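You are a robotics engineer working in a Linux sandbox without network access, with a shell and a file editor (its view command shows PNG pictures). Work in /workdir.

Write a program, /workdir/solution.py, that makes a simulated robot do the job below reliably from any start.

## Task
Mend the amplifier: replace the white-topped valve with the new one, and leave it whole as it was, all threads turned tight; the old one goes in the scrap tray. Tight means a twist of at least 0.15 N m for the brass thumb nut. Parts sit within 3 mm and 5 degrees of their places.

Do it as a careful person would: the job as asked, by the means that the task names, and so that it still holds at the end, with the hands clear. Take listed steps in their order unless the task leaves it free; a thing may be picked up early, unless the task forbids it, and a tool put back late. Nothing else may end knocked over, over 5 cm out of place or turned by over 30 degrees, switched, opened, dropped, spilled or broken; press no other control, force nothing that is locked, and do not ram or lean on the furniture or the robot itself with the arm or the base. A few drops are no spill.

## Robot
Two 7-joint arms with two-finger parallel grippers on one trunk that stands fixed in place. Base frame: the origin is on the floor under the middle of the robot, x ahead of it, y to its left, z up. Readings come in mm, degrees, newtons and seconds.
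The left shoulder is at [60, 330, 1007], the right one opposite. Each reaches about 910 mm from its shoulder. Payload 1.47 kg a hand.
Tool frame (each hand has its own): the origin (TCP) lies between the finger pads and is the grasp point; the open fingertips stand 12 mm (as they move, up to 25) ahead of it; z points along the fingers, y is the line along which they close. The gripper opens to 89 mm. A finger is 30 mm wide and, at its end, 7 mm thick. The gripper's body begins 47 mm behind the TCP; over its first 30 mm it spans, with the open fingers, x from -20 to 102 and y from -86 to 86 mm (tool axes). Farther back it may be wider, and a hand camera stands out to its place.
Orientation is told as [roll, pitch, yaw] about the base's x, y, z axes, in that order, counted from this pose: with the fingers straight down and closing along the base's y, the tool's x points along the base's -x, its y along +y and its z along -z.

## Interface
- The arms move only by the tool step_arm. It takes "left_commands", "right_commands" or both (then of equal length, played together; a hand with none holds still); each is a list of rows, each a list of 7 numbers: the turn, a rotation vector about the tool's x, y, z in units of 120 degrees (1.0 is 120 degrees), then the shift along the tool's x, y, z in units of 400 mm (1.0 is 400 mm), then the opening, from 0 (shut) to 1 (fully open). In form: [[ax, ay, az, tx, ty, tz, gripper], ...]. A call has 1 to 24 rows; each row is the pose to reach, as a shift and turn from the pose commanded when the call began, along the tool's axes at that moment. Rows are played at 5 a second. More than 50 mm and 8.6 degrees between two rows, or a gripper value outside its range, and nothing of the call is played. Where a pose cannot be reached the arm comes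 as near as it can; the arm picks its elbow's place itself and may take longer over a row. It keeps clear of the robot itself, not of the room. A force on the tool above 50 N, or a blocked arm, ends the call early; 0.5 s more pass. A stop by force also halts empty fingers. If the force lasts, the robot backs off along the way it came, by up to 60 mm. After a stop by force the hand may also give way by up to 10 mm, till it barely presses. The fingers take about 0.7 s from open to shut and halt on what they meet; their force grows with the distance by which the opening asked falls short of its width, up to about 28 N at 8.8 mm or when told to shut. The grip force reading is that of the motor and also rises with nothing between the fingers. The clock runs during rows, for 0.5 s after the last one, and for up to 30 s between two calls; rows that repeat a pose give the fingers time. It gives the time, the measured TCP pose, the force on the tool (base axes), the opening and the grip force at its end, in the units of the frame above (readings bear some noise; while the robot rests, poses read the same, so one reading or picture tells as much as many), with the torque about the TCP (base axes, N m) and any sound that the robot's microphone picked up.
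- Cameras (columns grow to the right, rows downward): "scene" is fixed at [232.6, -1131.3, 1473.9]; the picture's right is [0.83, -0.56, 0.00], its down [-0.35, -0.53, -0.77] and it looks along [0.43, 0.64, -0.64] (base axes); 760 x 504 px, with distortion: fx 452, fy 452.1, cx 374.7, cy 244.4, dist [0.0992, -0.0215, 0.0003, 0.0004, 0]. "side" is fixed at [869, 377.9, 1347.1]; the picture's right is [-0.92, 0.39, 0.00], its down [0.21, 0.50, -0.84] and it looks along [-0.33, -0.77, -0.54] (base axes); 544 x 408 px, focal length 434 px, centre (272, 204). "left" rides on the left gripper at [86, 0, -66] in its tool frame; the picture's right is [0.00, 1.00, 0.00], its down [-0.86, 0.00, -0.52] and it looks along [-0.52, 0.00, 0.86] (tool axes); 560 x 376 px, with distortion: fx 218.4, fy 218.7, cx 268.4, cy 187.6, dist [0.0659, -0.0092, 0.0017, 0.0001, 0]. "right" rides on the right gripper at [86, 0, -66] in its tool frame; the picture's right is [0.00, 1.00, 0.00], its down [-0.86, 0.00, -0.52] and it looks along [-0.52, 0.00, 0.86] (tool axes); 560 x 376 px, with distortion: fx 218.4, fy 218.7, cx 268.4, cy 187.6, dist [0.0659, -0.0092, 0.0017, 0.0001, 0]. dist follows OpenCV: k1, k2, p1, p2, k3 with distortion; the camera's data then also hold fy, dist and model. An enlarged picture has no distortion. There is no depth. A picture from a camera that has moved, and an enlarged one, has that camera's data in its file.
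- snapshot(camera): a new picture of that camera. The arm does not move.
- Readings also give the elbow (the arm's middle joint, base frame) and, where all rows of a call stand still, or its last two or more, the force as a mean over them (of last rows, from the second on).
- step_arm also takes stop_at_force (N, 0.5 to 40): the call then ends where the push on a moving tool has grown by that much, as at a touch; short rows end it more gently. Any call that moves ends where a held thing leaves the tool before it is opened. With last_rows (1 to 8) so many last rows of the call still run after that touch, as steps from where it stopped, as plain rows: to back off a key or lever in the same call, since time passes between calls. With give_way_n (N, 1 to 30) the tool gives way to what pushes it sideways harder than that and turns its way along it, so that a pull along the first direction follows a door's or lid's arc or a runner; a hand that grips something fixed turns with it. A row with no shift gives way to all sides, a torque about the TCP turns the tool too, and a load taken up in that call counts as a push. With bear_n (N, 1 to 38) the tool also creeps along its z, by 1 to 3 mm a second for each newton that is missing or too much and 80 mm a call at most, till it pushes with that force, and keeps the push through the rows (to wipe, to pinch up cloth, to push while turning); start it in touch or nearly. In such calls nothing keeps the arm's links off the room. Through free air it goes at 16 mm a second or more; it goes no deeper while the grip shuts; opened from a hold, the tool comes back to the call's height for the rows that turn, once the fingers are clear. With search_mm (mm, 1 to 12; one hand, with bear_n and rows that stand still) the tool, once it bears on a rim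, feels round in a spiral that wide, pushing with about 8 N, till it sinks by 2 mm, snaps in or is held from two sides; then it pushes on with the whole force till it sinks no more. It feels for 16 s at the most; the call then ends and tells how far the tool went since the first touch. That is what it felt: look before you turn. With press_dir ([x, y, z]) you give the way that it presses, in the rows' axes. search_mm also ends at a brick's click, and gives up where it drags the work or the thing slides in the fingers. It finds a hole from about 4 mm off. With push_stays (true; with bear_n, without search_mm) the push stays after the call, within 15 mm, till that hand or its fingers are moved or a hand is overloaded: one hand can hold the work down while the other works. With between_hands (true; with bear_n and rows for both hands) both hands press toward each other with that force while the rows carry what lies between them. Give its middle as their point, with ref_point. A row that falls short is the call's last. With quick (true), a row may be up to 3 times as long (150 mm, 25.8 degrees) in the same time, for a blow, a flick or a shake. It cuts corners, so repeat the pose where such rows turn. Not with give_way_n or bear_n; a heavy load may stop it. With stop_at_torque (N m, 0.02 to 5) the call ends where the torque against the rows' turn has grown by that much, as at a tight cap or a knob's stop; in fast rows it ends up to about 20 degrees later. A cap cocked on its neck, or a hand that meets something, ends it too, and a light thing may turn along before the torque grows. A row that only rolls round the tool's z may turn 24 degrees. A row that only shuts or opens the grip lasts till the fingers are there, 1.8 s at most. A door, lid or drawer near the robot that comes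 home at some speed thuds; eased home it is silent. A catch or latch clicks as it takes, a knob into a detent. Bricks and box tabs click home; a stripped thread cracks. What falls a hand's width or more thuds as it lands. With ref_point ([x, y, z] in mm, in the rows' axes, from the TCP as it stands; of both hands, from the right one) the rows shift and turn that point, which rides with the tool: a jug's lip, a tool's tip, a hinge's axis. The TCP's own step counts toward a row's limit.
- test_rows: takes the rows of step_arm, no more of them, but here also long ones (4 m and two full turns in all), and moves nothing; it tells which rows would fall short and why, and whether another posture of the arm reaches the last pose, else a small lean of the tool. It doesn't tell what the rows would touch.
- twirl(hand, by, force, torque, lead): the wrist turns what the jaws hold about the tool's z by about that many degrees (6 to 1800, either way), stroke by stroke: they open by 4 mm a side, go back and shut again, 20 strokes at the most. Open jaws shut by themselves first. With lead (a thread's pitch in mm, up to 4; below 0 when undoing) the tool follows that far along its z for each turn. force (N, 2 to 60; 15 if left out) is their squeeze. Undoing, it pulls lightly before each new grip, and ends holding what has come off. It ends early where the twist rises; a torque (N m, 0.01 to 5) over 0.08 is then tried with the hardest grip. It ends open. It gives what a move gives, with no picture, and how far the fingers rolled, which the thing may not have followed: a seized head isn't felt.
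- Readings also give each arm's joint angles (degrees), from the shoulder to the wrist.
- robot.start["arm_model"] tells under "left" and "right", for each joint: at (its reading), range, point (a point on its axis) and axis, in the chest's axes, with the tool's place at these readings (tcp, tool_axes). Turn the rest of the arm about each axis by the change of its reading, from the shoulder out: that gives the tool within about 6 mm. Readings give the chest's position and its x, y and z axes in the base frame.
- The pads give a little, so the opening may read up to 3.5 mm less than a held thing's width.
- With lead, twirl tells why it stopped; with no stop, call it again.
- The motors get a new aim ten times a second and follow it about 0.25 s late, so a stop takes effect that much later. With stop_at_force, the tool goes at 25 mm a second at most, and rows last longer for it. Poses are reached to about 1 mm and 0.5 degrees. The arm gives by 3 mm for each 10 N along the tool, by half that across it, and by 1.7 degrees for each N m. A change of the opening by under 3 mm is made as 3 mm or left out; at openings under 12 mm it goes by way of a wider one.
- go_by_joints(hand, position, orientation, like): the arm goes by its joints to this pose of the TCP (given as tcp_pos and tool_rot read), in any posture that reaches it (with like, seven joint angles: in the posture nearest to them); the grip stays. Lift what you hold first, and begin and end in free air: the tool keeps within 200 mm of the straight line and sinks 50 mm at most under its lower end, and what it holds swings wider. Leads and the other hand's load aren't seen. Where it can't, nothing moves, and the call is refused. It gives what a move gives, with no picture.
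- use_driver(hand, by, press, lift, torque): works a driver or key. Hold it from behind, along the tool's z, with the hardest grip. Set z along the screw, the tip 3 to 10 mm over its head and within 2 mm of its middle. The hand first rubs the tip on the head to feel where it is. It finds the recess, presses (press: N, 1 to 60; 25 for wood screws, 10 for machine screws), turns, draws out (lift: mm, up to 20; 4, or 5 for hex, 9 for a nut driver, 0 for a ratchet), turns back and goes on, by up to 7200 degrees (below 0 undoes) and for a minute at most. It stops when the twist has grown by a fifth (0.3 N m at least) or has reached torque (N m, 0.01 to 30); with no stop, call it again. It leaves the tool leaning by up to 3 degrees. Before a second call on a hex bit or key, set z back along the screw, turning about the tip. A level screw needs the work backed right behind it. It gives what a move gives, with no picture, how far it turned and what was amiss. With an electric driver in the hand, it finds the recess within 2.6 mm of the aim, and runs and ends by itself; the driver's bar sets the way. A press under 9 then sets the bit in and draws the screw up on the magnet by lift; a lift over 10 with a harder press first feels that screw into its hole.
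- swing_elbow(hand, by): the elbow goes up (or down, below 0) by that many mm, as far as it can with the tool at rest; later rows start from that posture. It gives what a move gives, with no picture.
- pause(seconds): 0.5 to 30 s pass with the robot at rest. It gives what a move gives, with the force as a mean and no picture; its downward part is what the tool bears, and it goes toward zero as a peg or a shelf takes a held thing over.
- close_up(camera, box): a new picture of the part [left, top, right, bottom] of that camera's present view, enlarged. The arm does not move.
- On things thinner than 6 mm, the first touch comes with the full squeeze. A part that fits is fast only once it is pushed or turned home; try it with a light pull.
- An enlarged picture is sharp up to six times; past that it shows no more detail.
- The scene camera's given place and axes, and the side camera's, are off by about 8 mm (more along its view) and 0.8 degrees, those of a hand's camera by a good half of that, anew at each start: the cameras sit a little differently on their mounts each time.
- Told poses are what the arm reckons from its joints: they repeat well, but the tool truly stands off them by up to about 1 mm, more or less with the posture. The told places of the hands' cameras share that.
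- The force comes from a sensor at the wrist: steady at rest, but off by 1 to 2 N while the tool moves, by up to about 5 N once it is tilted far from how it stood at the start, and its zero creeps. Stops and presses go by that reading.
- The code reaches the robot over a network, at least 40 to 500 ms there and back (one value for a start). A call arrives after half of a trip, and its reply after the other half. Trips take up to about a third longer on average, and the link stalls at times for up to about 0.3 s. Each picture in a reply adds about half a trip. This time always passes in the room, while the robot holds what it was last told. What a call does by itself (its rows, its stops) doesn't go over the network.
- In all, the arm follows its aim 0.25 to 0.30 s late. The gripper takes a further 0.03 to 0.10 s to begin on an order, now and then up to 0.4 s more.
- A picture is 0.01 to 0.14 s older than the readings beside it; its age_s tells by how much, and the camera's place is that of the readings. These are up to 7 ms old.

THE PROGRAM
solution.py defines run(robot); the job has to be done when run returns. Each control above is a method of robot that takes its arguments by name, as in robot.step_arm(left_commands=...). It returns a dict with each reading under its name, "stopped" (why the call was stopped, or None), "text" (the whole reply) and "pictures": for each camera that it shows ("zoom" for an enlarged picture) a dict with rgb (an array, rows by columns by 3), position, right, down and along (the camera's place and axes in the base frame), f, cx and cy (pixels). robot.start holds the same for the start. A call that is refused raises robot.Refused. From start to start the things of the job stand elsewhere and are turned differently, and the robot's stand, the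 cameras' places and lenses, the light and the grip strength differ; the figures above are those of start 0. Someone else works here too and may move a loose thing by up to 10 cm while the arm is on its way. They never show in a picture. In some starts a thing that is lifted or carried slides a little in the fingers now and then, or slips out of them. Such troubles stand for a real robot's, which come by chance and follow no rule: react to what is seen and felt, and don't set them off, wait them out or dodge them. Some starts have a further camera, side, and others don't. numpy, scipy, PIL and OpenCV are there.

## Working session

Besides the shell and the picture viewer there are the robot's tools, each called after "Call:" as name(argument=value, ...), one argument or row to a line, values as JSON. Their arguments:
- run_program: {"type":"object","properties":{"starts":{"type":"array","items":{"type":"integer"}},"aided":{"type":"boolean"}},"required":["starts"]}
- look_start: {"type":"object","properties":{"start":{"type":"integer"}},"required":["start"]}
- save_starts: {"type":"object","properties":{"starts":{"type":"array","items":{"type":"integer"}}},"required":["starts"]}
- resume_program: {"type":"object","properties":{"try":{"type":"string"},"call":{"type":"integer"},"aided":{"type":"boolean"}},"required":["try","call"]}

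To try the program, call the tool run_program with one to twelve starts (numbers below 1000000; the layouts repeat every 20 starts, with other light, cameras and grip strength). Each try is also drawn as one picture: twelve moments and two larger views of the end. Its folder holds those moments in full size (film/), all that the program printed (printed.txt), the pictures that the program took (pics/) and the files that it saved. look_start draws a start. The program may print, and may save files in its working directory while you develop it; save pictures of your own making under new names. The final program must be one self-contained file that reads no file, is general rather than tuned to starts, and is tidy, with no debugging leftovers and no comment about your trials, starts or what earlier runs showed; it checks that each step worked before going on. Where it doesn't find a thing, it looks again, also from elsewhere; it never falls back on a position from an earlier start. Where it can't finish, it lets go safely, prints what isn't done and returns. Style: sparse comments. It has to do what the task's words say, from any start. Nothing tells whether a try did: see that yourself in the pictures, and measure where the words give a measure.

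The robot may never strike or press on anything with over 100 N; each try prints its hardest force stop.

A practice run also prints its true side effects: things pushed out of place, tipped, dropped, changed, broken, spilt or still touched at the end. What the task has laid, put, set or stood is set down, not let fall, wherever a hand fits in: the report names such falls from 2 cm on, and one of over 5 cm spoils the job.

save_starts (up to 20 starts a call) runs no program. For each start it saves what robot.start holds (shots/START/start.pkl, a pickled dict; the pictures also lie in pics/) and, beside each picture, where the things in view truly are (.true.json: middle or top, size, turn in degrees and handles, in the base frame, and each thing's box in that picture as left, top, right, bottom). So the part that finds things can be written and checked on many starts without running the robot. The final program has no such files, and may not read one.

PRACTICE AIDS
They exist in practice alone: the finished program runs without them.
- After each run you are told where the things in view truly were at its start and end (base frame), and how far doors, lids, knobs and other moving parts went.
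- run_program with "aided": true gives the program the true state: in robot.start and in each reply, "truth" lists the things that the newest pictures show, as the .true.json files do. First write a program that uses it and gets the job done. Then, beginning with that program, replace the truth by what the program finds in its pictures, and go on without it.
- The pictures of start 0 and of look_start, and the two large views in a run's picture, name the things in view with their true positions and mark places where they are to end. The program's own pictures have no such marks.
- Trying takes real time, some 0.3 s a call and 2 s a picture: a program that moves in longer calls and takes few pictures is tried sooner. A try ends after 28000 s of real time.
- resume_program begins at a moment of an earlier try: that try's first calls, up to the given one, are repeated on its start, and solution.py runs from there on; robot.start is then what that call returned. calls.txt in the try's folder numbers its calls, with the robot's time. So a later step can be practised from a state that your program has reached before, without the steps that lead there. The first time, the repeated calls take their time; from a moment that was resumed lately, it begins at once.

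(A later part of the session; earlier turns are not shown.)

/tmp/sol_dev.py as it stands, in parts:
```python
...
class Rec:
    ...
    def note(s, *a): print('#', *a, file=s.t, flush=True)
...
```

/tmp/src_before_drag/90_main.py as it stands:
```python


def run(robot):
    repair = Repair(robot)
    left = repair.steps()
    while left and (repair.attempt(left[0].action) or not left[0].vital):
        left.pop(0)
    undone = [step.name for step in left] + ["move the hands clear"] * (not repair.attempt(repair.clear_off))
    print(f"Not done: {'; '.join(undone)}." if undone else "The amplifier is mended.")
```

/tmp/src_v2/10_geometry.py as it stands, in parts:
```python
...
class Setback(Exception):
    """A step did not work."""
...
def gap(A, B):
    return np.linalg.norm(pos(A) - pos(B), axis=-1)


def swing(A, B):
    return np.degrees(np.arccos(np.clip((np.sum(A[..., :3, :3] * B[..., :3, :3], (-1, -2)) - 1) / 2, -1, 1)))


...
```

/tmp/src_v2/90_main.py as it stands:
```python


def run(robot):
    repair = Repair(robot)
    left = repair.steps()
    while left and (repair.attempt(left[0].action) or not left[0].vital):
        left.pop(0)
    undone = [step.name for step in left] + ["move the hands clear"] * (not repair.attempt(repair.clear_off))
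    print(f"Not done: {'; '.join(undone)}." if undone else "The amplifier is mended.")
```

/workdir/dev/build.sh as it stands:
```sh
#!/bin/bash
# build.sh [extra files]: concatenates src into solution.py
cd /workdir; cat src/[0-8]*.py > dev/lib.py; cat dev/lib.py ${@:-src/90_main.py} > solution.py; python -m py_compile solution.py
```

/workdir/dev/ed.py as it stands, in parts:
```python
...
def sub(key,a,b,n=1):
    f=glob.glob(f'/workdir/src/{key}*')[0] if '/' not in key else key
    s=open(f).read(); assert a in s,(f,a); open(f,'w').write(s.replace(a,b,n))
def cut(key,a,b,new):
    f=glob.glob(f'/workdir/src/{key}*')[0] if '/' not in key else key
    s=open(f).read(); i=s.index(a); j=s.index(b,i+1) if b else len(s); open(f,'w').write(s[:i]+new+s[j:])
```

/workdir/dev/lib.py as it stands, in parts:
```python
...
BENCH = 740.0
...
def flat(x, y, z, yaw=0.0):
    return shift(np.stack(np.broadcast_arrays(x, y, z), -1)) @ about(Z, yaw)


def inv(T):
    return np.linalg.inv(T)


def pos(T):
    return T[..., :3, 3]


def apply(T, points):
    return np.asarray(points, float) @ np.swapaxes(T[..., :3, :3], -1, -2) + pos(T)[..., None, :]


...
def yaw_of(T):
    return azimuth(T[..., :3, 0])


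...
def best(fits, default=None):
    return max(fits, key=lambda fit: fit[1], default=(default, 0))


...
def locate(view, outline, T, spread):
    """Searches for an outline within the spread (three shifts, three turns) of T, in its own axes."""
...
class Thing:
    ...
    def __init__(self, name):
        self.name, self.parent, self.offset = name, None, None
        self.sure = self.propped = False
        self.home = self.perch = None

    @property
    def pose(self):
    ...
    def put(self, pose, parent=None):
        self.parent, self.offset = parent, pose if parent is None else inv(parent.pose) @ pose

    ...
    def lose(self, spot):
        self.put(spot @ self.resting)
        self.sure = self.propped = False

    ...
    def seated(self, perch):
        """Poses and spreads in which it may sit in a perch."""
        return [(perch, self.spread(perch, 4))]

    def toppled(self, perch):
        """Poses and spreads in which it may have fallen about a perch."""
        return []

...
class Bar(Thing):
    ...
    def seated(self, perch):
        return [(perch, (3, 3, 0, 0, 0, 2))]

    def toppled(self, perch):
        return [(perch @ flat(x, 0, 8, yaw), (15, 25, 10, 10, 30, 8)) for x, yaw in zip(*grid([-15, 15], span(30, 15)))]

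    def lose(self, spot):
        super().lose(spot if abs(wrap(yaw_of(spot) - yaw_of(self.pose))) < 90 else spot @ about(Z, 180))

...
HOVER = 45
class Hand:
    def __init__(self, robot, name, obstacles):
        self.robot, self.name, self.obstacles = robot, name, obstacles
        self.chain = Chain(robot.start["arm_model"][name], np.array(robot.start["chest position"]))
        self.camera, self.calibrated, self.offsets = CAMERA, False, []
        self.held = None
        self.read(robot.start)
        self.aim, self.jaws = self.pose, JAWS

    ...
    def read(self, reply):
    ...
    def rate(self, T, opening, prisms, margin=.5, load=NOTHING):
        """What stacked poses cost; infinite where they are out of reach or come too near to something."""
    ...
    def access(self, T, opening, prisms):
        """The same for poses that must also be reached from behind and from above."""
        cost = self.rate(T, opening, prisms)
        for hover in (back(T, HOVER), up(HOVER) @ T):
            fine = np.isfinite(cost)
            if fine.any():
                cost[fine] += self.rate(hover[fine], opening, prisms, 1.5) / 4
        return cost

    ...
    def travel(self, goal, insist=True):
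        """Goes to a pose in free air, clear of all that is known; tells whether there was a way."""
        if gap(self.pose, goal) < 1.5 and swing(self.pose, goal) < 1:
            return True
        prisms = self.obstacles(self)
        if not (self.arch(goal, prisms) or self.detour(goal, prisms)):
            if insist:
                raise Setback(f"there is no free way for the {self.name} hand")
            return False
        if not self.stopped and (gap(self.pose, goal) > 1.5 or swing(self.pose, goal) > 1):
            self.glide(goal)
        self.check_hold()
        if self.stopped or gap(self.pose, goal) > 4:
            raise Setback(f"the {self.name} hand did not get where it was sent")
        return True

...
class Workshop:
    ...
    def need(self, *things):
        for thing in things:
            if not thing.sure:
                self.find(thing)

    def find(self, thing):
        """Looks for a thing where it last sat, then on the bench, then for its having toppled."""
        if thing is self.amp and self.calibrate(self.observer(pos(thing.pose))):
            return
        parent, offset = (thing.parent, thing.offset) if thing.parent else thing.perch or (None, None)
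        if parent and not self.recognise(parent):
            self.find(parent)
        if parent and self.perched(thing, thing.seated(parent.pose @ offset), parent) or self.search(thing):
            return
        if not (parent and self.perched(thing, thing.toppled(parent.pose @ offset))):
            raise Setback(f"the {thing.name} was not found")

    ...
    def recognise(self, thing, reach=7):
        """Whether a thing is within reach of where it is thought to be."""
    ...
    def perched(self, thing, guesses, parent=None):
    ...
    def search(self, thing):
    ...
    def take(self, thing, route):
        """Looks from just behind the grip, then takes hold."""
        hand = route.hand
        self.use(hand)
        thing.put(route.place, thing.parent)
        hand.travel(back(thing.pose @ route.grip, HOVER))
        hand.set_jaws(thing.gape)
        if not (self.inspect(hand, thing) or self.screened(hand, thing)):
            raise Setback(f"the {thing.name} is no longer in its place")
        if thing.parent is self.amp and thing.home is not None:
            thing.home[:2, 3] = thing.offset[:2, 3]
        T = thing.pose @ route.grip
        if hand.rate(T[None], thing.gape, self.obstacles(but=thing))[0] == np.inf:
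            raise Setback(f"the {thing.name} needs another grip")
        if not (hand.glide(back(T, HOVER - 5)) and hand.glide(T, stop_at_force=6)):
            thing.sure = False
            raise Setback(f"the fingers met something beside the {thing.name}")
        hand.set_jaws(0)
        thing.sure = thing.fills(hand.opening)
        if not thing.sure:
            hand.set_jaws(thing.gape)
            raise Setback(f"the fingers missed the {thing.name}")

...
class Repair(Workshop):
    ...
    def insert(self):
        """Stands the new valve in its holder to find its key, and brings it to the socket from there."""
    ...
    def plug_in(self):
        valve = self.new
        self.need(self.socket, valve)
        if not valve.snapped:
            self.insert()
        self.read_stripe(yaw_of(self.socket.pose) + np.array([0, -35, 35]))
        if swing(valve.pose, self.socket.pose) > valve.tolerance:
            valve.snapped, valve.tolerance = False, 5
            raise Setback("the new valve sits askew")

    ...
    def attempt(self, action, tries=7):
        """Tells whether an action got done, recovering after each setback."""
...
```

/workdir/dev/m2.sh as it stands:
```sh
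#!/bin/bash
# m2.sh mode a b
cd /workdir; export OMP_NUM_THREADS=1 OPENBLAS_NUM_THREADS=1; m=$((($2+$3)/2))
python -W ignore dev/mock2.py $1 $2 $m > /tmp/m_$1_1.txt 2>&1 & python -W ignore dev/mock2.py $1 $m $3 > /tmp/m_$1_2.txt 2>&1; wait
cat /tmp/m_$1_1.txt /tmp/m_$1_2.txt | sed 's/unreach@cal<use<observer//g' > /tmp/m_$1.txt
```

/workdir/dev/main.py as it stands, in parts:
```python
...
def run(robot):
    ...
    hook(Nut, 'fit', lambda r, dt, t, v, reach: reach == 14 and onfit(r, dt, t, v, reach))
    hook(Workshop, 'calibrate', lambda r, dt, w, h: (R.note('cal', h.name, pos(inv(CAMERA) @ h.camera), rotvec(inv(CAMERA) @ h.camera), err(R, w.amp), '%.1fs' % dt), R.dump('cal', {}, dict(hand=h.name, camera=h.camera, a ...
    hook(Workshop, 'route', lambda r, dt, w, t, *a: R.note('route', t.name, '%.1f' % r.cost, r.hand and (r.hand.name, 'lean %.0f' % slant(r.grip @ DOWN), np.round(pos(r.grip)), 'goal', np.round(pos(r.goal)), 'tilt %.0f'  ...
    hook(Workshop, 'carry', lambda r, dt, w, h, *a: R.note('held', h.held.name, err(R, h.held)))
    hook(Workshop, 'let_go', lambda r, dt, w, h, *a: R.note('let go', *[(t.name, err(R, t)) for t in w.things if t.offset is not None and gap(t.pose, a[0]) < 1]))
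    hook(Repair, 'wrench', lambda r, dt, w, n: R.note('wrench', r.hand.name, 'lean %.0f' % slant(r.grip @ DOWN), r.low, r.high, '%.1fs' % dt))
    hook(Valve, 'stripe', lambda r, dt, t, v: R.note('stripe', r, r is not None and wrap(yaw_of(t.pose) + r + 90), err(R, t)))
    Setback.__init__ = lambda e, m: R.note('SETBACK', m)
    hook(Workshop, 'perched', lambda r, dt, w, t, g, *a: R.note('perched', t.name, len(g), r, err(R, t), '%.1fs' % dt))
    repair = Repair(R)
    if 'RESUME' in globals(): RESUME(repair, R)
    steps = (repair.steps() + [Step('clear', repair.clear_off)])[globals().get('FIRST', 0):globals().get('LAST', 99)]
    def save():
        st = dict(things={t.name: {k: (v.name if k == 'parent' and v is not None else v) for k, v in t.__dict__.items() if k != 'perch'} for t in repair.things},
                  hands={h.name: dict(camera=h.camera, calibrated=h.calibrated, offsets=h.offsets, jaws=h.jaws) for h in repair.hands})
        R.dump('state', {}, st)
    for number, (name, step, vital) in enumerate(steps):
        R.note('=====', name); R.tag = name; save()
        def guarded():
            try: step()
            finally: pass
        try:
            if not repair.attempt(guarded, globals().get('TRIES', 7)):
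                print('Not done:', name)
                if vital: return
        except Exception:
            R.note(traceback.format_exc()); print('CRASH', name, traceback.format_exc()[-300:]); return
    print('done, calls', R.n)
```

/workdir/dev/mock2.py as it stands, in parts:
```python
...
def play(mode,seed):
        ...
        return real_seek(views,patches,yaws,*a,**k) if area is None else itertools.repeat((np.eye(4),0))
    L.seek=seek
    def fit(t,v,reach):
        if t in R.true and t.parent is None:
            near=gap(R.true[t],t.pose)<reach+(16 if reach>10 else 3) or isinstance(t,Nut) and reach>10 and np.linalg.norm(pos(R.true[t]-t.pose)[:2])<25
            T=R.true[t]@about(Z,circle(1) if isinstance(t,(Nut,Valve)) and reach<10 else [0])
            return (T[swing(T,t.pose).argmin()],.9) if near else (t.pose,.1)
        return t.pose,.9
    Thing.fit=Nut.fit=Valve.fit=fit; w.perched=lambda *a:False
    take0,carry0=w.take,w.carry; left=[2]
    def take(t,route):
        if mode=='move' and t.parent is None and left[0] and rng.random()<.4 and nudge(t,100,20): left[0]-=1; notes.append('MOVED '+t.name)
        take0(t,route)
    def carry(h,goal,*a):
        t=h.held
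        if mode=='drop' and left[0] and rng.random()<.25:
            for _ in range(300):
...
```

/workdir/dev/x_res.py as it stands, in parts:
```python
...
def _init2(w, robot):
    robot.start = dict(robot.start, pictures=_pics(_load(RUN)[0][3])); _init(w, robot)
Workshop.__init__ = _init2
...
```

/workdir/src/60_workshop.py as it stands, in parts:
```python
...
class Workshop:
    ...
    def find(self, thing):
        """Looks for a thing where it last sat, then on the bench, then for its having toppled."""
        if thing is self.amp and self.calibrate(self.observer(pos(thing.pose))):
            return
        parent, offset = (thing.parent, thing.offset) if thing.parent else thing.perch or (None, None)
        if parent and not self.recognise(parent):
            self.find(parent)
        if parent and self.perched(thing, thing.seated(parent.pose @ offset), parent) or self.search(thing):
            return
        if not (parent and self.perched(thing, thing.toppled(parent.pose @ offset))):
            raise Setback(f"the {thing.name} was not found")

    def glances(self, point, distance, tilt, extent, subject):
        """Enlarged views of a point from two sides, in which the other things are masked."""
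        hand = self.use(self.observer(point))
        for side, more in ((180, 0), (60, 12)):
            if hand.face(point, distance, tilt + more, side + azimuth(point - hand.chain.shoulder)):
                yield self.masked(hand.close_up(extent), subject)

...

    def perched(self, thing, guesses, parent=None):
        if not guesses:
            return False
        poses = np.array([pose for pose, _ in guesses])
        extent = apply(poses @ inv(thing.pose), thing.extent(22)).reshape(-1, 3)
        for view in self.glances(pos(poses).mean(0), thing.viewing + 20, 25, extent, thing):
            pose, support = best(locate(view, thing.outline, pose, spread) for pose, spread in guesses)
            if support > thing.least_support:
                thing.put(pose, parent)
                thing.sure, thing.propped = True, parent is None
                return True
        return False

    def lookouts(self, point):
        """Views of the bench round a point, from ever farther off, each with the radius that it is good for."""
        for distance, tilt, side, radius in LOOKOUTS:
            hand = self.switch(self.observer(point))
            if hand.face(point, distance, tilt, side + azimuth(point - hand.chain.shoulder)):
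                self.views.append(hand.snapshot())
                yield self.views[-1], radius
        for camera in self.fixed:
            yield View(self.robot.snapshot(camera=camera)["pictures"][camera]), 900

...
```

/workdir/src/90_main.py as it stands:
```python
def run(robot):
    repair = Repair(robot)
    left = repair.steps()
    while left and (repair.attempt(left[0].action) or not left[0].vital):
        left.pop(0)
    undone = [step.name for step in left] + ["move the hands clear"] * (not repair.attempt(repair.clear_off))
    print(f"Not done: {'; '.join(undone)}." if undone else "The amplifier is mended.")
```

```bash
cd /workdir; for n in 142 143; do echo == $n; grep -v "regrip\|twist<unscrew" runs/044_start$n/trace.txt | sed -E 's/ T \[[^]]*\]//' | grep "^#" | cut -c1-170 | tail -28; done
```

```text
== 142
# fit old valve reach 7 sup 0.86 moved [ 0.2 -0.9  0. ] err [ 0.  -0.5  0. ] yaw -172.0/-82.0 tilt 0.2/0 0.1s
# DROP old valve [40.0, 37.0, 145.0] -> ([-3.0, 45.0, 90.0], 61)
# SETBACK the old valve slipped out of the fingers
# fit amplifier reach 7 sup 0.81 moved [0. 0. 0.] err [-0.5  0.6  0. ] yaw -82.0/-82.0 tilt 0.0/0 0.4s
# perched old valve 1 True err [-48.4   1.4   0.5] yaw -172.1/-71.0 tilt 2.9/61 1.5s
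# route old valve 7.1 ('right', 'lean 10', array([-2., -0., 34.]), 'goal', array([642.,  61., 775.]), 'tilt 62') 0.2s
# fit old valve reach 7 sup 0.28 moved [2.7 5.1 0. ] err [-45.7   6.4   0.5] yaw -172.1/-71.0 tilt 2.9/61 0.2s
# SETBACK the old valve is no longer in its place
# fit amplifier reach 7 sup 0.74 moved [0. 0. 0.] err [-0.5  0.6  0. ] yaw -82.0/-82.0 tilt 0.0/0 0.4s
# perched old valve 1 True err [-48.9   1.7   2.6] yaw -172.1/-71.0 tilt 1.9/61 2.2s
# route old valve 7.0 ('right', 'lean 10', array([-2., -0., 34.]), 'goal', array([642.,  61., 775.]), 'tilt 62') 0.2s
# fit old valve reach 7 sup 0.27 moved [ 3.8  5.5 -0.1] err [-45.1   7.2   2.5] yaw -172.1/-71.0 tilt 1.9/61 0.2s
# SETBACK the old valve is no longer in its place
# fit amplifier reach 7 sup 0.74 moved [0. 0. 0.] err [-0.5  0.6  0. ] yaw -82.0/-82.0 tilt 0.0/0 0.4s
# perched old valve 1 True err [-49.2   2.   -0.3] yaw -172.2/-71.0 tilt 6.6/61 2.5s
# route old valve 7.0 ('right', 'lean 10', array([-2., -0., 34.]), 'goal', array([642.,  61., 775.]), 'tilt 62') 0.2s
# fit old valve reach 7 sup 0.25 moved [ 2.3  4.9 -0.1] err [-47.    6.9  -0.4] yaw -172.2/-71.0 tilt 6.6/61 0.2s
# SETBACK the old valve is no longer in its place
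# fit amplifier reach 7 sup 0.75 moved [0. 0. 0.] err [-0.5  0.6  0. ] yaw -82.0/-82.0 tilt 0.0/0 0.6s
# perched old valve 1 True err [-50.3   2.2   2.2] yaw -172.2/-71.0 tilt 8.1/61 1.9s
# route old valve 6.9 ('right', 'lean 10', array([-2., -0., 34.]), 'goal', array([642.,  61., 775.]), 'tilt 62') 0.2s
# fit old valve reach 7 sup 0.26 moved [2.  4.1 0. ] err [-48.3   6.4   2.3] yaw -172.2/-71.0 tilt 8.2/61 0.2s
# SETBACK the old valve is no longer in its place
# fit amplifier reach 7 sup 0.72 moved [0. 0. 0.] err [-0.5  0.6  0. ] yaw -82.0/-82.0 tilt 0.0/0 0.4s
# perched old valve 1 True err [-50.    2.2   1.9] yaw -172.3/-71.0 tilt 8.1/61 2.4s
# route old valve 6.9 ('right', 'lean 10', array([-2., -0., 34.]), 'goal', array([642.,  61., 775.]), 'tilt 62') 0.2s
# fit old valve reach 7 sup 0.25 moved [ 1.9  4.4 -0. ] err [-48.1   6.6   1.9] yaw -172.3/-71.0 tilt 8.1/61 0.2s
# SETBACK the old valve is no longer in its place
== 143
# fit bar reach 3 sup 0.37 moved [0. 0. 0.] err [-1.  -4.5  0. ] yaw -67.7/-68.0 tilt 0.0/180 0.3s
# fit bar reach 3 sup 0.60 moved [-0.1  0.   0. ] err [-0.8  3.7  0. ] yaw -66.9/-68.0 tilt 0.0/180 0.3s
# fit bar reach 3 sup 0.34 moved [-1.5 -0.5  0. ] err [ 27.1 -69.2   0. ] yaw -67.9/-68.0 tilt 0.0/180 0.2s
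# fit bar reach 3 sup 0.41 moved [0. 0. 0.] err [ 29.2 -67.    0. ] yaw -67.1/-68.0 tilt 0.0/180 0.2s
# fit bar reach 3 sup 0.24 moved [-0.   0.5  0. ] err [-58.8 133.9   0. ] yaw -90.0/-68.0 tilt 0.0/180 0.3s
# fit bar reach 3 sup 0.24 moved [-0.  -0.1  0. ] err [-58.5 130.8   0. ] yaw -90.2/-68.0 tilt 0.0/180 0.2s
# fit bar reach 3 sup 0.27 moved [ 0.  -1.6  0. ] err [-57.8 199.1   0. ] yaw -89.5/-68.0 tilt 0.0/180 0.3s
# fit bar reach 3 sup 0.34 moved [0.  0.2 0. ] err [-54.8 207.3   0. ] yaw -89.5/-68.0 tilt 0.0/180 0.2s
# fit bar reach 3 sup 0.26 moved [0. 0. 0.] err [-58.9 116.8   0. ] yaw -90.0/-68.0 tilt 0.0/180 0.2s
# fit bar reach 3 sup 0.25 moved [0.  2.3 0. ] err [-59.2 113.8   0. ] yaw -90.2/-68.0 tilt 0.0/180 0.2s
# fit bar reach 3 sup 0.29 moved [-0. -0.  0.] err [-58.8 189.4   0. ] yaw -89.9/-68.0 tilt 0.0/180 0.2s
# fit bar reach 3 sup 0.31 moved [0.  0.4 0. ] err [-59.4 192.6   0. ] yaw -90.2/-68.0 tilt 0.0/180 0.3s
# fit bar reach 3 sup 0.30 moved [-0.7 -1.   0. ] err [-6.  15.7  0. ] yaw -67.7/-68.0 tilt 0.0/180 0.2s
# fit bar reach 3 sup 0.68 moved [ 0. -0.  0.] err [-0.9  5.6  0. ] yaw -67.7/-68.0 tilt 0.0/180 0.2s
# route bar 2.3 ('right', 'lean 0', array([ 0., -0., 14.]), 'goal', array([ 641., -244.,  890.]), 'tilt 0') 0.2s
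# fit bar reach 7 sup 0.58 moved [-2.   2.4  0. ] err [-2.9  7.9  0. ] yaw -67.7/-68.0 tilt 0.0/180 0.5s
# SETBACK the bar is no longer in its place
# fit amplifier reach 7 sup 0.78 moved [0. 0. 0.] err [-0.7  0.7  0. ] yaw -92.9/-93.0 tilt 0.0/0 0.3s
# perched bar 1 False err [-0.9  5.6  0. ] yaw -67.7/-68.0 tilt 0.0/180 2.0s
# fit bar reach 3 sup 0.15 moved [-0.5 -0.5  0. ] err [ 60.6 -65.    0. ] yaw -119.8/-68.0 tilt 0.0/180 0.1s
# fit bar reach 3 sup 0.15 moved [-0.3 -0.   0. ] err [ 63.5 -77.7   0. ] yaw -107.1/-68.0 tilt 0.0/180 0.2s
# fit bar reach 3 sup 0.30 moved [ 0.  -0.1  0. ] err [-59.4 -61.7   0. ] yaw -89.9/-68.0 tilt 0.0/180 0.3s
# fit bar reach 3 sup 0.28 moved [0.  2.6 0. ] err [-57.9 -49.4   0. ] yaw -90.1/-68.0 tilt 0.0/180 0.2s
# fit bar reach 3 sup 0.38 moved [ 0. -0.  0.] err [-3.8  3.5  0. ] yaw -68.2/-68.0 tilt 0.0/180 0.2s
# fit bar reach 3 sup 0.62 moved [0.2 0.  0. ] err [-0.6  4.1  0. ] yaw -68.1/-68.0 tilt 0.0/180 0.3s
# route bar 2.3 ('right', 'lean 0', array([-0., -0., 14.]), 'goal', array([ 641., -244.,  890.]), 'tilt 0') 0.1s
# fit bar reach 7 sup 0.56 moved [-3.4  6.5  0. ] err [-4.  10.6  0. ] yaw -68.0/-68.0 tilt 0.0/180 0.4s
# SETBACK the bar is no longer in its place
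```

```bash
cd /workdir; cat dev/ed.py; cp -r src /tmp/src_v3; python - <<'E'
import sys; sys.path.insert(0,'dev')
from ed import *
sub('50', '''        self.held = None
        self.read(robot.start)''', '''        self.held, self.unreached = None, []
        self.read(robot.start)''')
sub('50', '''        cost = self.rate(T, opening, prisms)
        for hover in''', '''        cost = self.rate(T, opening, prisms)
        for pose in self.unreached:
            cost += 5 * (gap(T, pose) < 2 * HOVER) * (swing(T, pose) < 35)
        for hover in''')
sub('50', '''            if insist:
                raise Setback''', '''            if insist:
                self.unreached.append(goal)
                raise Setback''')
sub('40', '''        self.home = self.perch = None
''', '''        self.home = self.perch = None
        self.misses = 0
''')
sub('60', '''        if parent and not self.recognise(parent):
            self.find(parent)
        if parent and self.perched(thing, thing.seated(parent.pose @ offset), parent) or self.search(thing):
            return
        if not (parent and self.perched(thing, thing.toppled(parent.pose @ offset))):
            raise''', '''        base = parent and (parent.parent or parent)
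        if base and not self.recognise(base):
            self.find(base)
        if thing.misses > 1:  # what seemed to sit there has not stood up to a closer look
            thing.misses = 0
        elif parent and self.perched(thing, thing.seated(parent.pose @ offset), parent):
            return
        if not (self.search(thing) or parent and self.perched(thing, thing.toppled(parent.pose @ offset))):
            raise''')
sub('60', '''            raise Setback(f"the {thing.name} is no longer in its place")
        if thing.parent is self.amp and''', '''            thing.misses += 1
            raise Setback(f"the {thing.name} is no longer in its place")
        thing.misses = 0
        if thing.parent is self.amp and''')
sub('70', 'self.need(self.socket, valve)', 'self.need(self.amp, valve)')
sub('90', '''    while left and (repair.attempt(left[0].action) or not left[0].vital):
        left.pop(0)
''','''    while left and (repair.attempt(left[0].action, 7 if left[0].vital else 4) or not left[0].vital):
        left.pop(0)
''')
E
diff -r /tmp/src_v3 src; sed -n 1,125p src/10_geometry.py | grep -n -A6 "def gap\|def swing"; cat dev/x_drop.py | head -40; cat /tmp/o.py
```

```text
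import glob
def sub(key,a,b,n=1):
    f=glob.glob(f'/workdir/src/{key}*')[0] if '/' not in key else key
    s=open(f).read(); assert a in s,(f,a); open(f,'w').write(s.replace(a,b,n))
def cut(key,a,b,new):
    f=glob.glob(f'/workdir/src/{key}*')[0] if '/' not in key else key
    s=open(f).read(); i=s.index(a); j=s.index(b,i+1) if b else len(s); open(f,'w').write(s[:i]+new+s[j:])
diff -r /tmp/src_v3/40_things.py src/40_things.py
19a20
>         self.misses = 0
diff -r /tmp/src_v3/50_hand.py src/50_hand.py
11c11
<         self.held = None
---
>         self.held, self.unreached = None, []
117a118,119
>         for pose in self.unreached:
>             cost += 5 * (gap(T, pose) < 2 * HOVER) * (swing(T, pose) < 35)
192a195
>                 self.unreached.append(goal)
diff -r /tmp/src_v3/60_workshop.py src/60_workshop.py
127,129c127,132
<         if parent and not self.recognise(parent):
<             self.find(parent)
<         if parent and self.perched(thing, thing.seated(parent.pose @ offset), parent) or self.search(thing):
---
>         base = parent and (parent.parent or parent)
>         if base and not self.recognise(base):
>             self.find(base)
>         if thing.misses > 1:  # what seemed to sit there has not stood up to a closer look
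>             thing.misses = 0
>         elif parent and self.perched(thing, thing.seated(parent.pose @ offset), parent):
131c134
<         if not (parent and self.perched(thing, thing.toppled(parent.pose @ offset))):
---
>         if not (self.search(thing) or parent and self.perched(thing, thing.toppled(parent.pose @ offset))):
293a297
>             thing.misses += 1
294a299
>         thing.misses = 0
diff -r /tmp/src_v3/70_repair.py src/70_repair.py
222c222
<         self.need(self.socket, valve)
---
>         self.need(self.amp, valve)
diff -r /tmp/src_v3/90_main.py src/90_main.py
6c6
<     while left and (repair.attempt(left[0].action) or not left[0].vital):
---
>     while left and (repair.attempt(left[0].action, 7 if left[0].vital else 4) or not left[0].vital):
89:def gap(A, B):
90-    return np.linalg.norm(pos(A) - pos(B), axis=-1)
91-
92-
93:def swing(A, B):
94-    return np.degrees(np.arccos(np.clip((np.sum(A[..., :3, :3] * B[..., :3, :3], (-1, -2)) - 1) / 2, -1, 1)))
95-
96-
97-def between(A, B, shares):
98-    shares = np.asarray(shares, float)[:, None]
99-    return shift(shares * (pos(B) - pos(A))) @ A @ turn(shares * rotvec(inv(A) @ B))

def RESUME(repair, R):
    rng = np.random.default_rng(int(R.start['left_joint angles'][0] * 100) % 1000)
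    def drop(thing):
        hand = repair.working
        hand.line(up(rng.uniform(-15, 10)) @ hand.aim)
        T = thing.pose; hand.held = None
        hand.set_jaws(thing.gape + 10); R.pause(seconds=2)
        hand.glide(back(hand.pose, 60)); hand.set_jaws(JAWS)
        thing.offset = thing.parent = None
        R.tag = 'dropped ' + thing.name; R.note('dropped', thing.name, pos(T))
        p = pos(T) * [1, 1, 0] + (BENCH + 50) * Z
        for side in (-120, 0, 120, 180):
            if hand.face(p, 300, 30, azimuth(p - hand.chain.shoulder) + side): hand.snapshot()
        c = [t for t in R.truth if t['name'] == NAMES[thing.name]]
        print('DROP', thing.name, *[(np.round(apply(inv(repair.amp.pose), [t['centre']])[0]).tolist(), t['tilt'], t['yaw']) for t in c])
        R.note('dropped end'); R.tag = ''
        return c
    def nut(n):
        w = repair.wrench(n); repair.grasp(w, w.low); w.undo(); n.put(w.hand.pose @ inv(w.grip)); repair.lift(w.hand, n, HOVER - 15)
        if DROPNUT(n, repair): drop(n)
        else: repair.store(n)
    def bar():
        b = repair.bar
        repair.fetch(b, *b.layings(*repair.spots(b))); c = drop(b)
        if c and abs(c[0]['centre'][2] - 884) < 2: b.mount(repair.amp, b.home); repair.store(b)
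        elif c and c[0]['centre'][2] > 830: raise Setback('bar askew')
    def valve():
        v = repair.old; beds, costs = repair.tray.beds()
        repair.fetch(v, *v.layings(repair.tray.pose @ beds, costs)); drop(v)
    s = repair.steps()
    repair.steps = lambda: s[:2] + [('n1', lambda: nut(repair.nuts[0])), ('n2', lambda: nut(repair.nuts[1])), ('bar', bar), ('valve', valve)]
DROPNUT = lambda n, r: True
TRIES = 1

def run(robot):
    np.set_printoptions(precision=1, suppress=True, linewidth=170)
    robot.start.setdefault('arm_model', MODEL)
    h = Hand(robot, 'right', None)
    q0, q1 = h.joints.copy(), np.array([11., 28., 0., 71., 0., 81., 70.])
    def bar(o): return [(t['centre'], t['tilt'], t['yaw']) for t in o.get('truth', []) if t['name'] == 'retaining bar']
    print('start', q0, pos(h.pose), bar(robot.start))
    for q in q0 + np.outer(PARTS, q1 - q0):
        goal = h.chain.place(q)[0]
        angles = Rotation.from_matrix((goal @ DOWN)[:3, :3]).as_euler("xyz", degrees=True)
        o = robot.go_by_joints(hand='right', position=pos(goal).tolist(), orientation=angles.tolist(), like=q.tolist())
        h.read(o); print(o['clock'], q, h.joints - q, pos(h.pose), o['stopped'], bar(o))
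    print(bar(robot.snapshot(camera='scene')))
PARTS = [.125, .875, 1]
MODEL = {'left': {'at': [53.01, -15.32, -14.35, 99.78, -3.77, 95.07, -141.26], 'range': [[-175.0, 175.0], [-116.0, 118.0], [-175.0, 175.0], [-3.0, 181.0], [-175.0, 175.0], [-95.0, 178.0], [-175.0, 175.0]], 'point': [[60.0, 330.0, 0.0], [60.0, 330.0, 0.0], [13.4, 391.8, 282.6], [53.3, 360.5, 296.0], [317.0, 154.9, 403.3], [317.0, 154.9, 403.3], [376.2, 107.2, 306.3]], 'axis': [[0.0, 0.0, -1.0], [0.7987, 0.6017, 0.0], [0.159, -0.211, -0.9645], [0.63, 0.7739, -0.0655], [-0.7761, 0.6244, -0.0883], [0.6268, 0.7792, 0.0], [0.0001, 0.0, 1.0]], 'slides': [False, False, False, False, False, False, False], 'tcp': [376.2, 107.3, 156.5], 'tool_axes': [[-1.0, 0.0014, 0.0001], [0.0014, 1.0, 0.0], [-0.0001, 0.0, -1.0]]}, 'right': {'at': [-38.25, -11.79, -12.51, 94.85, -2.58, 96.69, 129.33], 'range': [[-175.0, 175.0], [-116.0, 118.0], [-175.0, 175.0], [-3.0, 181.0], [-175.0, 175.0], [-95.0, 178.0], [-175.0, 175.0]], 'point': [[60.0, -330.0, 0.0], [60.0, -330.0, 0.0], [13.0, -292.9, 286.8], [45.3, -332.9, 297.3], [252.0, -591.8, 413.9], [252.0, -591.8, 413.9], [299.9, -650.7, 316.9]], 'axis': [[0.0, 0.0, 1.0], [0.6191, 0.7853, 0.0], [-0.1605, 0.1265, 0.9789], [0.771, 0.6353, 0.0443], [0.6277, -0.7698, 0.116], [0.7751, 0.6319, -0.0004], [-0.0006, 0.0001, -1.0]], 'slides': [False, False, False, False, False, False, False], 'tcp': [299.8, -650.7, 167.1], 'tool_axes': [[-1.0, 0.0024, 0.0006], [0.0024, 1.0, 0.0001], [-0.0006, 0.0001, -1.0]]}}
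```

```bash
cd /workdir; python - <<'E'
import sys; sys.path.insert(0,'dev')
from ed import *
cut('60', '''        if thing.misses > 1:  #''', '''            raise Setback(f"the {thing.name} was not found")''',
'''        if parent and self.perched(thing, parent, offset, thing.misses > 1) or self.search(thing):
            return
        if not (parent and self.perched(thing, parent, offset, True)):
''')
cut('60', '''    def perched(self''', '''    def lookouts(''',
'''    def perched(self, thing, parent, offset, widely):
        """Whether a thing sits in its perch or, widely, lies toppled about it."""
        seated = thing.seated(parent.pose @ offset)
        guesses = seated + widely * thing.toppled(parent.pose @ offset)
        poses = np.array([pose for pose, _ in guesses])
        extent = apply(poses @ inv(thing.pose), thing.extent(22)).reshape(-1, 3)
        for view in self.glances(pos(poses).mean(0), thing.viewing + 20, 25, extent, thing):
            fits = [locate(view, thing.outline, pose, spread) for pose, spread in guesses]
            i, support = best(enumerate(support for _, support in fits))
            if support > thing.least_support:
                thing.sure, thing.propped = True, i >= len(seated)
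                thing.put(fits[i][0], None if thing.propped else parent)
                return True
        return False

''')
sub('dev/main.py', "lambda r, dt, w, t, g, *a: R.note('perched', t.name, len(g), r,", "lambda r, dt, w, t, p, o, g: R.note('perched', t.name, g, r, t.propped,")
sub('dev/main.py', "globals().get('TRIES', 7)", "globals().get('TRIES', 7 if vital else 4)")
E
grep -n -A3 "def best" src/*.py; diff /tmp/src_v3/60_workshop.py src/60_workshop.py; grep -n "DROP old valve" -B4 -A8 runs/044_start142/trace.txt | cut -c1-150; grep -n "=====" runs/044_start142/trace.txt runs/044_start150/trace.txt; tail -3 runs/044_start142/calls.txt; cat dev/opt.py
```

```text
src/32_edges.py:116:def best(fits, default=None):
src/32_edges.py-117-    return max(fits, key=lambda fit: fit[1], default=(default, 0))
src/32_edges.py-118-
src/32_edges.py-119-
127,129c127,130
<         if parent and not self.recognise(parent):
<             self.find(parent)
<         if parent and self.perched(thing, thing.seated(parent.pose @ offset), parent) or self.search(thing):
---
>         base = parent and (parent.parent or parent)
>         if base and not self.recognise(base):
>             self.find(base)
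>         if parent and self.perched(thing, parent, offset, thing.misses > 1) or self.search(thing):
131c132
<         if not (parent and self.perched(thing, thing.toppled(parent.pose @ offset))):
---
>         if not (parent and self.perched(thing, parent, offset, True)):
155,157c156,159
<     def perched(self, thing, guesses, parent=None):
<         if not guesses:
<             return False
---
>     def perched(self, thing, parent, offset, widely):
>         """Whether a thing sits in its perch or, widely, lies toppled about it."""
>         seated = thing.seated(parent.pose @ offset)
>         guesses = seated + widely * thing.toppled(parent.pose @ offset)
161c163,164
<             pose, support = best(locate(view, thing.outline, pose, spread) for pose, spread in guesses)
---
>             fits = [locate(view, thing.outline, pose, spread) for pose, spread in guesses]
>             i, support = best(enumerate(support for _, support in fits))
163,164c166,167
<                 thing.put(pose, parent)
<                 thing.sure, thing.propped = True, parent is None
---
>                 thing.sure, thing.propped = True, i >= len(seated)
>                 thing.put(fits[i][0], None if thing.propped else parent)
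293a297
>             thing.misses += 1
294a299
>         thing.misses = 0
329-293 670 step_ r set_jaws<take<pick<fetch<scrap [659.1 -318.2 874.9] [0.3 10.3 -81.9] F [1.0 0.7 -0.2] T [-0.05 -0.12 -0.03] o 28.8  
330-294 672 step_ r lift<lift<pick<fetch<scrap [658.8 -318.6 919.5] [0.1 10.3 -82.0] F [-0.2 0.7 -1.0] T [-0.08 -0.01 -0.03] o 28.8 {'_force': 22} hea
331-295 674 step_ r drop<due<lift<lift<pick [658.9 -318.6 919.5] [0.1 10.3 -82.0] F [-0.2 0.8 -0.6] T [-0.09 -0.02 -0.03] o 52.3  
332-296 676 step_ r drop<due<lift<lift<pick [658.9 -318.6 919.5] [0.1 10.3 -82.0] F [-0.3 0.6 -0.6] T [-0.07 -0.02 -0.03] o 0.0  
333:# DROP old valve [40.0, 37.0, 145.0] -> ([-3.0, 45.0, 90.0], 61)
334-# SETBACK the old valve slipped out of the fingers
335-298 678 step_ r set_jaws<recover [658.9 -318.6 919.5] [0.1 10.3 -82.0] F [-0.4 0.7 -0.4] T [-0.09 -0.05 -0.03] o 34.1  
336-299 680 step_ r glide<recover [659.4 -323.9 949.2] [0.2 10.3 -82.0] F [-0.1 0.6 -0.5] T [-0.08 0.0 -0.03] o 34.1 {'_force': 25} 
337-300 683 step_ r glide<arch<travel<<genexpr><face [670.9 -306.4 929.1] [-0.1 31.1 -124.9] F [-0.7 1.2 0.1] T [-0.16 -0.07 -0.11] o 34.1  
338-# fit amplifier reach 7 sup 0.81 moved [0. 0. 0.] err [-0.5  0.6  0. ] yaw -82.0/-82.0 tilt 0.0/0 0.4s
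339-302 686 step_ r glide<travel<<genexpr><face [671.1 -306.6 999.0] [0.0 31.0 -124.8] F [-0.9 1.3 0.1] T [-0.17 -0.09 -0.13] o 34.1  
340-303 688 go_by r travel<<genexpr><face [655.4 -416.5 953.7] [19.3 27.4 -151.8] F [-1.1 1.7 -0.5] T [-0.21 -0.17 -0.14] o 34.1  
341-304 690 go_by r travel<<genexpr><face [591.3 -324.7 946.1] [5.7 50.8 -165.0] F [-1.3 2.2 0.0] T [-0.19 -0.11 -0.29] o 34.1  
runs/044_start142/trace.txt:2:# ===== find the amplifier
runs/044_start142/trace.txt:12:# ===== stand the new valve in its holder
runs/044_start142/trace.txt:54:# ===== take off the first nut
runs/044_start142/trace.txt:146:# ===== take off the second nut
runs/044_start142/trace.txt:279:# ===== take off the bar
runs/044_start142/trace.txt:320:# ===== put the old valve in the scrap tray
runs/044_start150/trace.txt:2:# ===== find the amplifier
runs/044_start150/trace.txt:12:# ===== stand the new valve in its holder
runs/044_start150/trace.txt:50:# ===== take off the first nut
runs/044_start150/trace.txt:103:# ===== take off the second nut
runs/044_start150/trace.txt:155:# ===== take off the bar
runs/044_start150/trace.txt:175:# ===== put the old valve in the scrap tray
runs/044_start150/trace.txt:200:# ===== have the first nut at hand
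runs/044_start150/trace.txt:201:# ===== have the second nut at hand
runs/044_start150/trace.txt:202:# ===== plug in the new valve
368 805.9 s step_arm
369 807.2 s step_arm
370 807.3 s close_up
TRIES=5
```

```bash
cd /workdir; sed -i "s/robot.start = dict(robot.start, pictures=_pics(_load(RUN)\[0\]\[3\]))/first = _load(RUN)[0][3]; robot.start = dict({**first, **robot.start}, pictures=_pics(first))/" dev/x_res.py; grep -n "first" dev/x_res.py
cat > /tmp/o150.py <<'E'

RUN, TAG, WORKING, TRIES = '044_start150', 'plug in the new valve', 'right', 3
LAST = 10
def AFTER(w, R):
    w.new.lose(flat(*pos(w.socket.pose)[:2], BENCH + 64)); w.new.perch = w.socket, np.eye(4); w.upset = True
E
dev/build.sh dev/rec.py dev/main.py dev/x_res.py /tmp/o150.py
```

```text
17:    first = _load(RUN)[0][3]; robot.start = dict({**first, **robot.start}, pictures=_pics(first)); _init(w, robot)
```

Call:
resume_program(
  try="044_start150",
  call=209,
  aided=true,
)

```text
start 150: the program ran to its end; ended at 975 s after 196 calls; force stops 0; side effects: none; picture: runs/045_start150/film.png
truly, at the start (base frame, mm): valve power amplifier middle [732.0, -383.0, 821.0], turned -75.0 degrees; retaining bar middle [694.0, -394.0, 884.0], turned -75.0 degrees; valve middle [684.0, -359.0, 840.0], turned -75.0 degrees; valve middle [647.0, -677.0, 761.0], turned 128.0 degrees; brass thumb nut middle [672.0, -315.0, 897.0], turned -75.0 degrees; brass thumb nut middle [715.0, -473.0, 897.0], turned -75.0 degrees; white-topped valve middle [703.0, -428.0, 840.0], turned -75.0 degrees; poweramp scrap top [647.0, 64.0, 744.0], turned -81.0 degrees; power amplifier level knob middle [662.0, -477.0, 771.0], turned to 100.0 degrees (shut 0.0, open 270.0)
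truly, at the end (base frame, mm): valve power amplifier middle [732.0, -383.0, 821.0], turned -75.0 degrees; retaining bar middle [695.0, -394.0, 884.0], turned -74.0 degrees; valve middle [684.0, -359.0, 840.0], turned -75.0 degrees; valve middle [702.0, -428.0, 840.0], turned -74.0 degrees; brass thumb nut middle [621.0, -79.0, 746.0], turned 42.0 degrees; brass thumb nut middle [680.0, -59.0, 746.0], turned 74.0 degrees; white-topped valve middle [652.0, 63.0, 759.0], turned 60.0 degrees; poweramp scrap top [647.0, 64.0, 744.0], turned -81.0 degrees; power amplifier level knob middle [663.0, -477.0, 771.0], turned to 100.0 degrees (shut 0.0, open 270.0); power amplifier presence knob middle [674.0, -520.0, 771.0], turned to 100.0 degrees (shut 0.0, open 270.0); valve holder middle [692.0, -664.0, 752.0], turned -85.0 degrees; amplifier leaflet middle [1015.0, -402.0, 873.0], turned -84.0 degrees
truly, parts that move: power amplifier level knob turns from 0 (shut) to 270 (open) degrees: 100 at the start, 100 to 100 on the way, 100 at the end; power amplifier presence knob turns from 0 (shut) to 270 (open) degrees: 100 at the start, 100 to 100 on the way, 100 at the end
Setback: the new valve is no longer in its place
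done, calls 196
```

```bash
cd /workdir; cat > /tmp/o141.py <<'E'

RUN, TAG, WORKING, TRIES = '044_start141', 'stand the new valve in its holder', 'right', 5
LAST = 2
def AFTER(w, R):
    w.holder.put(flat(249.3, -646.1, BENCH, yaw_of(w.holder.pose))); w.new.put(flat(200, -720, BENCH, 50) @ w.new.resting)
    w.new.lose(flat(200, -720, BENCH, 50)); w.upset = True
E
dev/build.sh dev/rec.py dev/main.py dev/x_res.py /tmp/o141.py
```

```text
(no output)
```

Call:
resume_program(
  try="044_start141",
  call=39,
  aided=true,
)

```text
start 141: the program ran to its end; ended at 305 s after 87 calls; force stops 0; side effects: none; picture: runs/046_start141/film.png
truly, at the start (base frame, mm): valve power amplifier middle [405.0, -480.0, 821.0], turned -141.0 degrees; retaining bar middle [380.0, -448.0, 884.0], turned -141.0 degrees; valve middle [408.0, -426.0, 840.0], turned -141.0 degrees; valve middle [191.0, -714.0, 755.0], turned -137.0 degrees; brass thumb nut middle [444.0, -397.0, 897.0], turned -141.0 degrees; brass thumb nut middle [316.0, -500.0, 897.0], turned -141.0 degrees; white-topped valve middle [352.0, -471.0, 840.0], turned -141.0 degrees; poweramp scrap top [659.0, -165.0, 744.0], turned -133.0 degrees; power amplifier level knob middle [291.0, -453.0, 771.0], turned to 100.0 degrees (shut 0.0, open 270.0); power amplifier presence knob middle [256.0, -482.0, 771.0], turned to 100.0 degrees (shut 0.0, open 270.0); scrap tray middle [659.0, -165.0, 755.0], turned -133.0 degrees
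truly, at the end (base frame, mm): valve power amplifier middle [405.0, -480.0, 821.0], turned -141.0 degrees; retaining bar middle [380.0, -448.0, 884.0], turned -141.0 degrees; valve middle [408.0, -426.0, 840.0], turned -141.0 degrees; valve middle [255.0, -645.0, 800.0], turned 83.0 degrees; brass thumb nut middle [444.0, -397.0, 897.0], turned -141.0 degrees; brass thumb nut middle [316.0, -500.0, 897.0], turned -141.0 degrees; white-topped valve middle [352.0, -471.0, 840.0], turned -141.0 degrees; poweramp scrap top [659.0, -165.0, 744.0], turned -133.0 degrees; valve holder middle [252.0, -646.0, 752.0], turned -135.0 degrees; power amplifier presence knob middle [256.0, -482.0, 771.0], turned to 100.0 degrees (shut 0.0, open 270.0); green mini plug middle [256.0, -867.0, 754.0], turned -135.0 degrees; green mini plug middle [231.0, -892.0, 754.0], turned -135.0 degrees; power amplifier level knob middle [291.0, -453.0, 771.0], turned to 100.0 degrees (shut 0.0, open 270.0); yellow mini plug middle [206.0, -916.0, 754.0], turned -135.0 degrees; yellow mini plug middle [181.0, -942.0, 754.0], turned -135.0 degrees; red mini plug middle [157.0, -966.0, 754.0], turned -135.0 degrees
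truly, parts that move: power amplifier level knob turns from 0 (shut) to 270 (open) degrees: 100 at the start, 100 to 100 on the way, 100 at the end; power amplifier presence knob turns from 0 (shut) to 270 (open) degrees: 100 at the start, 100 to 100 on the way, 100 at the end
Setback: there is no free way for the right hand
Setback: there is no free way for the right hand
Setback: there is no free way for the right hand
Setback: there is no free way for the right hand
done, calls 87
```

```bash
cd /workdir; grep "^#" runs/046_start141/trace.txt | cut -c1-170
```

```text
# ===== stand the new valve in its holder
# fit valve holder reach 3 sup 0.91 moved [-0. -0.  0.] err [-1.2  0.3  0. ] yaw 135.3/-135.0 tilt 0.0/0 0.2s
# fit new valve reach 3 sup 0.89 moved [-0.   0.  -0.1] err [-0.1  0.5 -0.3] yaw 70.7/-141.0 tilt 90.2/91 0.3s
# fit scrap tray reach 3 sup 1.00 moved [0. 0. 0.] err [-0.2 -0.5  0. ] yaw 137.2/-133.0 tilt 0.0/0 0.2s
# route new valve 7.3 ('right', 'lean 45', array([-21.,   0.,  25.]), 'goal', array([ 249., -646.,  800.]), 'tilt 0') 1.7s
# SETBACK there is no free way for the right hand
# route new valve 12.3 ('right', 'lean 45', array([-21.,   0.,  25.]), 'goal', array([ 249., -646.,  800.]), 'tilt 0') 0.9s
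# SETBACK there is no free way for the right hand
# route new valve 17.3 ('right', 'lean 45', array([-21.,   0.,  25.]), 'goal', array([ 249., -646.,  800.]), 'tilt 0') 1.1s
# route new valve 3.3 ('right', 'lean 110', array([-16.,   0.,  -2.]), 'goal', array([ 160., -820.,  755.]), 'tilt 91') 18.7s
# fit new valve reach 7 sup 0.88 moved [-1.8  0.3  0.3] err [-2.   0.8 -0. ] yaw 55.5/-141.0 tilt 90.4/91 0.9s
# held new valve err [-0.5  1.3 -0.8] yaw 9.0/-178.0 tilt 91.4/92
# let go ('new valve', 'err [0.  1.  0.3] yaw 0.0/-179.0 tilt 91.3/91')
# fit new valve reach 20 sup 0.74 moved [-1.1 -1.2  0. ] err [-1.1 -0.2  0.3] yaw 0.0/-179.0 tilt 91.3/91 0.9s
# route new valve 1.5 ('right', 'lean 55', array([-17.,   0.,  16.]), 'goal', array([ 249., -646.,  800.]), 'tilt 0') 0.5s
# fit new valve reach 7 sup 0.84 moved [ 0.4  0.3 -0. ] err [-0.7  0.1  0.3] yaw 0.0/-179.0 tilt 91.3/91 0.4s
# SETBACK there is no free way for the right hand
# route new valve 0.7 ('right', 'lean 55', array([-16.,  -0.,  16.]), 'goal', array([ 160., -820.,  755.]), 'tilt 91') 1.6s
# route new valve 0.7 ('right', 'lean 55', array([-16.,  -0.,  16.]), 'goal', array([ 160., -820.,  755.]), 'tilt 91') 1.7s
# held new valve err [-0.1  0.8 -0.4] yaw 0.1/-179.0 tilt 91.3/91
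# let go ('new valve', 'err [0.  0.  0.3] yaw 0.0/-179.0 tilt 91.3/91')
# fit new valve reach 20 sup 0.80 moved [-0.7  0.6 -0. ] err [-0.7  0.6  0.3] yaw 0.0/-179.0 tilt 91.3/91 0.8s
# route new valve 1.7 ('right', 'lean 55', array([-17.,   0.,  16.]), 'goal', array([ 249., -646.,  800.]), 'tilt 0') 0.3s
# fit new valve reach 7 sup 0.82 moved [ 0.1  0.  -0. ] err [-0.7  0.7  0.3] yaw 0.0/-179.0 tilt 91.3/91 0.3s
# SETBACK there is no free way for the right hand
# route new valve 0.7 ('right', 'lean 55', array([-17.,   0.,  16.]), 'goal', array([ 160., -820.,  755.]), 'tilt 91') 2.3s
# route new valve 0.7 ('right', 'lean 55', array([-17.,   0.,  16.]), 'goal', array([ 160., -820.,  755.]), 'tilt 91') 2.2s
# held new valve err [0.6 0.8 3.2] yaw 0.1/-177.0 tilt 91.3/93
# let go ('new valve', 'err [0.  0.  0.3] yaw 0.0/-179.0 tilt 91.3/92')
# fit new valve reach 20 sup 0.82 moved [-0.1  0.9 -0. ] err [-0.1  0.9  0.3] yaw 0.0/-179.0 tilt 91.3/92 1.0s
# route new valve 2.2 ('right', 'lean 55', array([-17.,   0.,  16.]), 'goal', array([ 249., -646.,  800.]), 'tilt 0') 0.5s
# fit new valve reach 7 sup 0.83 moved [-0.2  0.3 -0. ] err [-0.3  1.2  0.3] yaw 0.0/-179.0 tilt 91.3/92 0.5s
# fit valve holder reach 7 sup 0.81 moved [0.4 0.2 0. ] err [-0.8  0.5  0. ] yaw 135.1/-135.0 tilt 0.0/0 0.3s
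# held new valve err [-3.9 -1.5  2.4] yaw 115.2/83.0 tilt 0.1/5
# let go ('new valve', 'err [-5.8 -0.5 -0.2] yaw 115.1/83.0 tilt 0.0/0')
# route bar 4.2 ('right', 'lean 0', array([-0., -0., 14.]), 'goal', array([ 640., -340.,  752.]), 'tilt 0') 7.4s
```

```bash
cd /workdir; cat > /tmp/o142.py <<'E'

RUN, TAG, WORKING, TRIES = '044_start142', 'put the old valve in the scrap tray', 'right', 6
LAST = 6
def AFTER(w, R):
    perch = w.amp, w.old.offset
    w.old.lose(flat(*pos(w.old.pose)[:2], BENCH + 64)); w.old.perch = perch; w.upset = True
E
dev/build.sh dev/rec.py dev/main.py dev/x_res.py /tmp/o142.py; sed -i 's/w.perched=lambda \*a:False/w.perched=lambda *a:False/' dev/mock2.py; (dev/m2.sh plain 10 14 &)
```

```text
(no output)
```

Call:
resume_program(
  try="044_start142",
  call=296,
  aided=true,
)

```text
start 142: the program ran to its end; ended at 803 s after 57 calls; force stops 0; side effects: none; picture: runs/047_start142/film.png
truly, at the start (base frame, mm): valve power amplifier middle [694.0, -275.0, 821.0], turned -82.0 degrees; retaining bar middle [654.0, -281.0, 884.0], turned -82.0 degrees; valve middle [649.0, -245.0, 840.0], turned -82.0 degrees; valve middle [663.0, -617.0, 761.0], turned 49.0 degrees; brass thumb nut middle [643.0, -199.0, 897.0], turned -82.0 degrees; brass thumb nut middle [665.0, -362.0, 897.0], turned -82.0 degrees; white-topped valve middle [659.0, -316.0, 840.0], turned -82.0 degrees; poweramp scrap top [631.0, 64.0, 744.0], turned -76.0 degrees; scrap tray middle [631.0, 64.0, 755.0], turned -76.0 degrees; power amplifier level knob middle [612.0, -359.0, 771.0], turned to 100.0 degrees (shut 0.0, open 270.0)
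truly, at the end (base frame, mm): valve power amplifier middle [694.0, -275.0, 821.0], turned -82.0 degrees; retaining bar middle [580.0, -800.0, 746.0], turned -90.0 degrees; valve middle [649.0, -245.0, 840.0], turned -82.0 degrees; valve middle [628.0, -591.0, 800.0], turned 74.0 degrees; brass thumb nut middle [640.0, -56.0, 746.0], turned 165.0 degrees; brass thumb nut middle [705.0, -288.0, 796.0], turned 155.0 degrees; white-topped valve middle [635.0, 65.0, 759.0], turned 89.0 degrees; poweramp scrap top [631.0, 64.0, 744.0], turned -76.0 degrees; scrap tray middle [631.0, 64.0, 755.0], turned -76.0 degrees; tone knob middle [853.0, 35.0, 501.0], turned -90.0 degrees; power amplifier level knob middle [612.0, -359.0, 771.0], turned to 100.0 degrees (shut 0.0, open 270.0); saddle bridge middle [893.0, -39.0, 500.0], turned -90.0 degrees
truly, parts that move: power amplifier level knob turns from 0 (shut) to 270 (open) degrees: 100 at the start, 100 to 100 on the way, 100 at the end; power amplifier presence knob turns from 0 (shut) to 270 (open) degrees: 100 at the start, 100 to 100 on the way, 100 at the end
Setback: the old valve is no longer in its place
Setback: the old valve is no longer in its place
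done, calls 57
```

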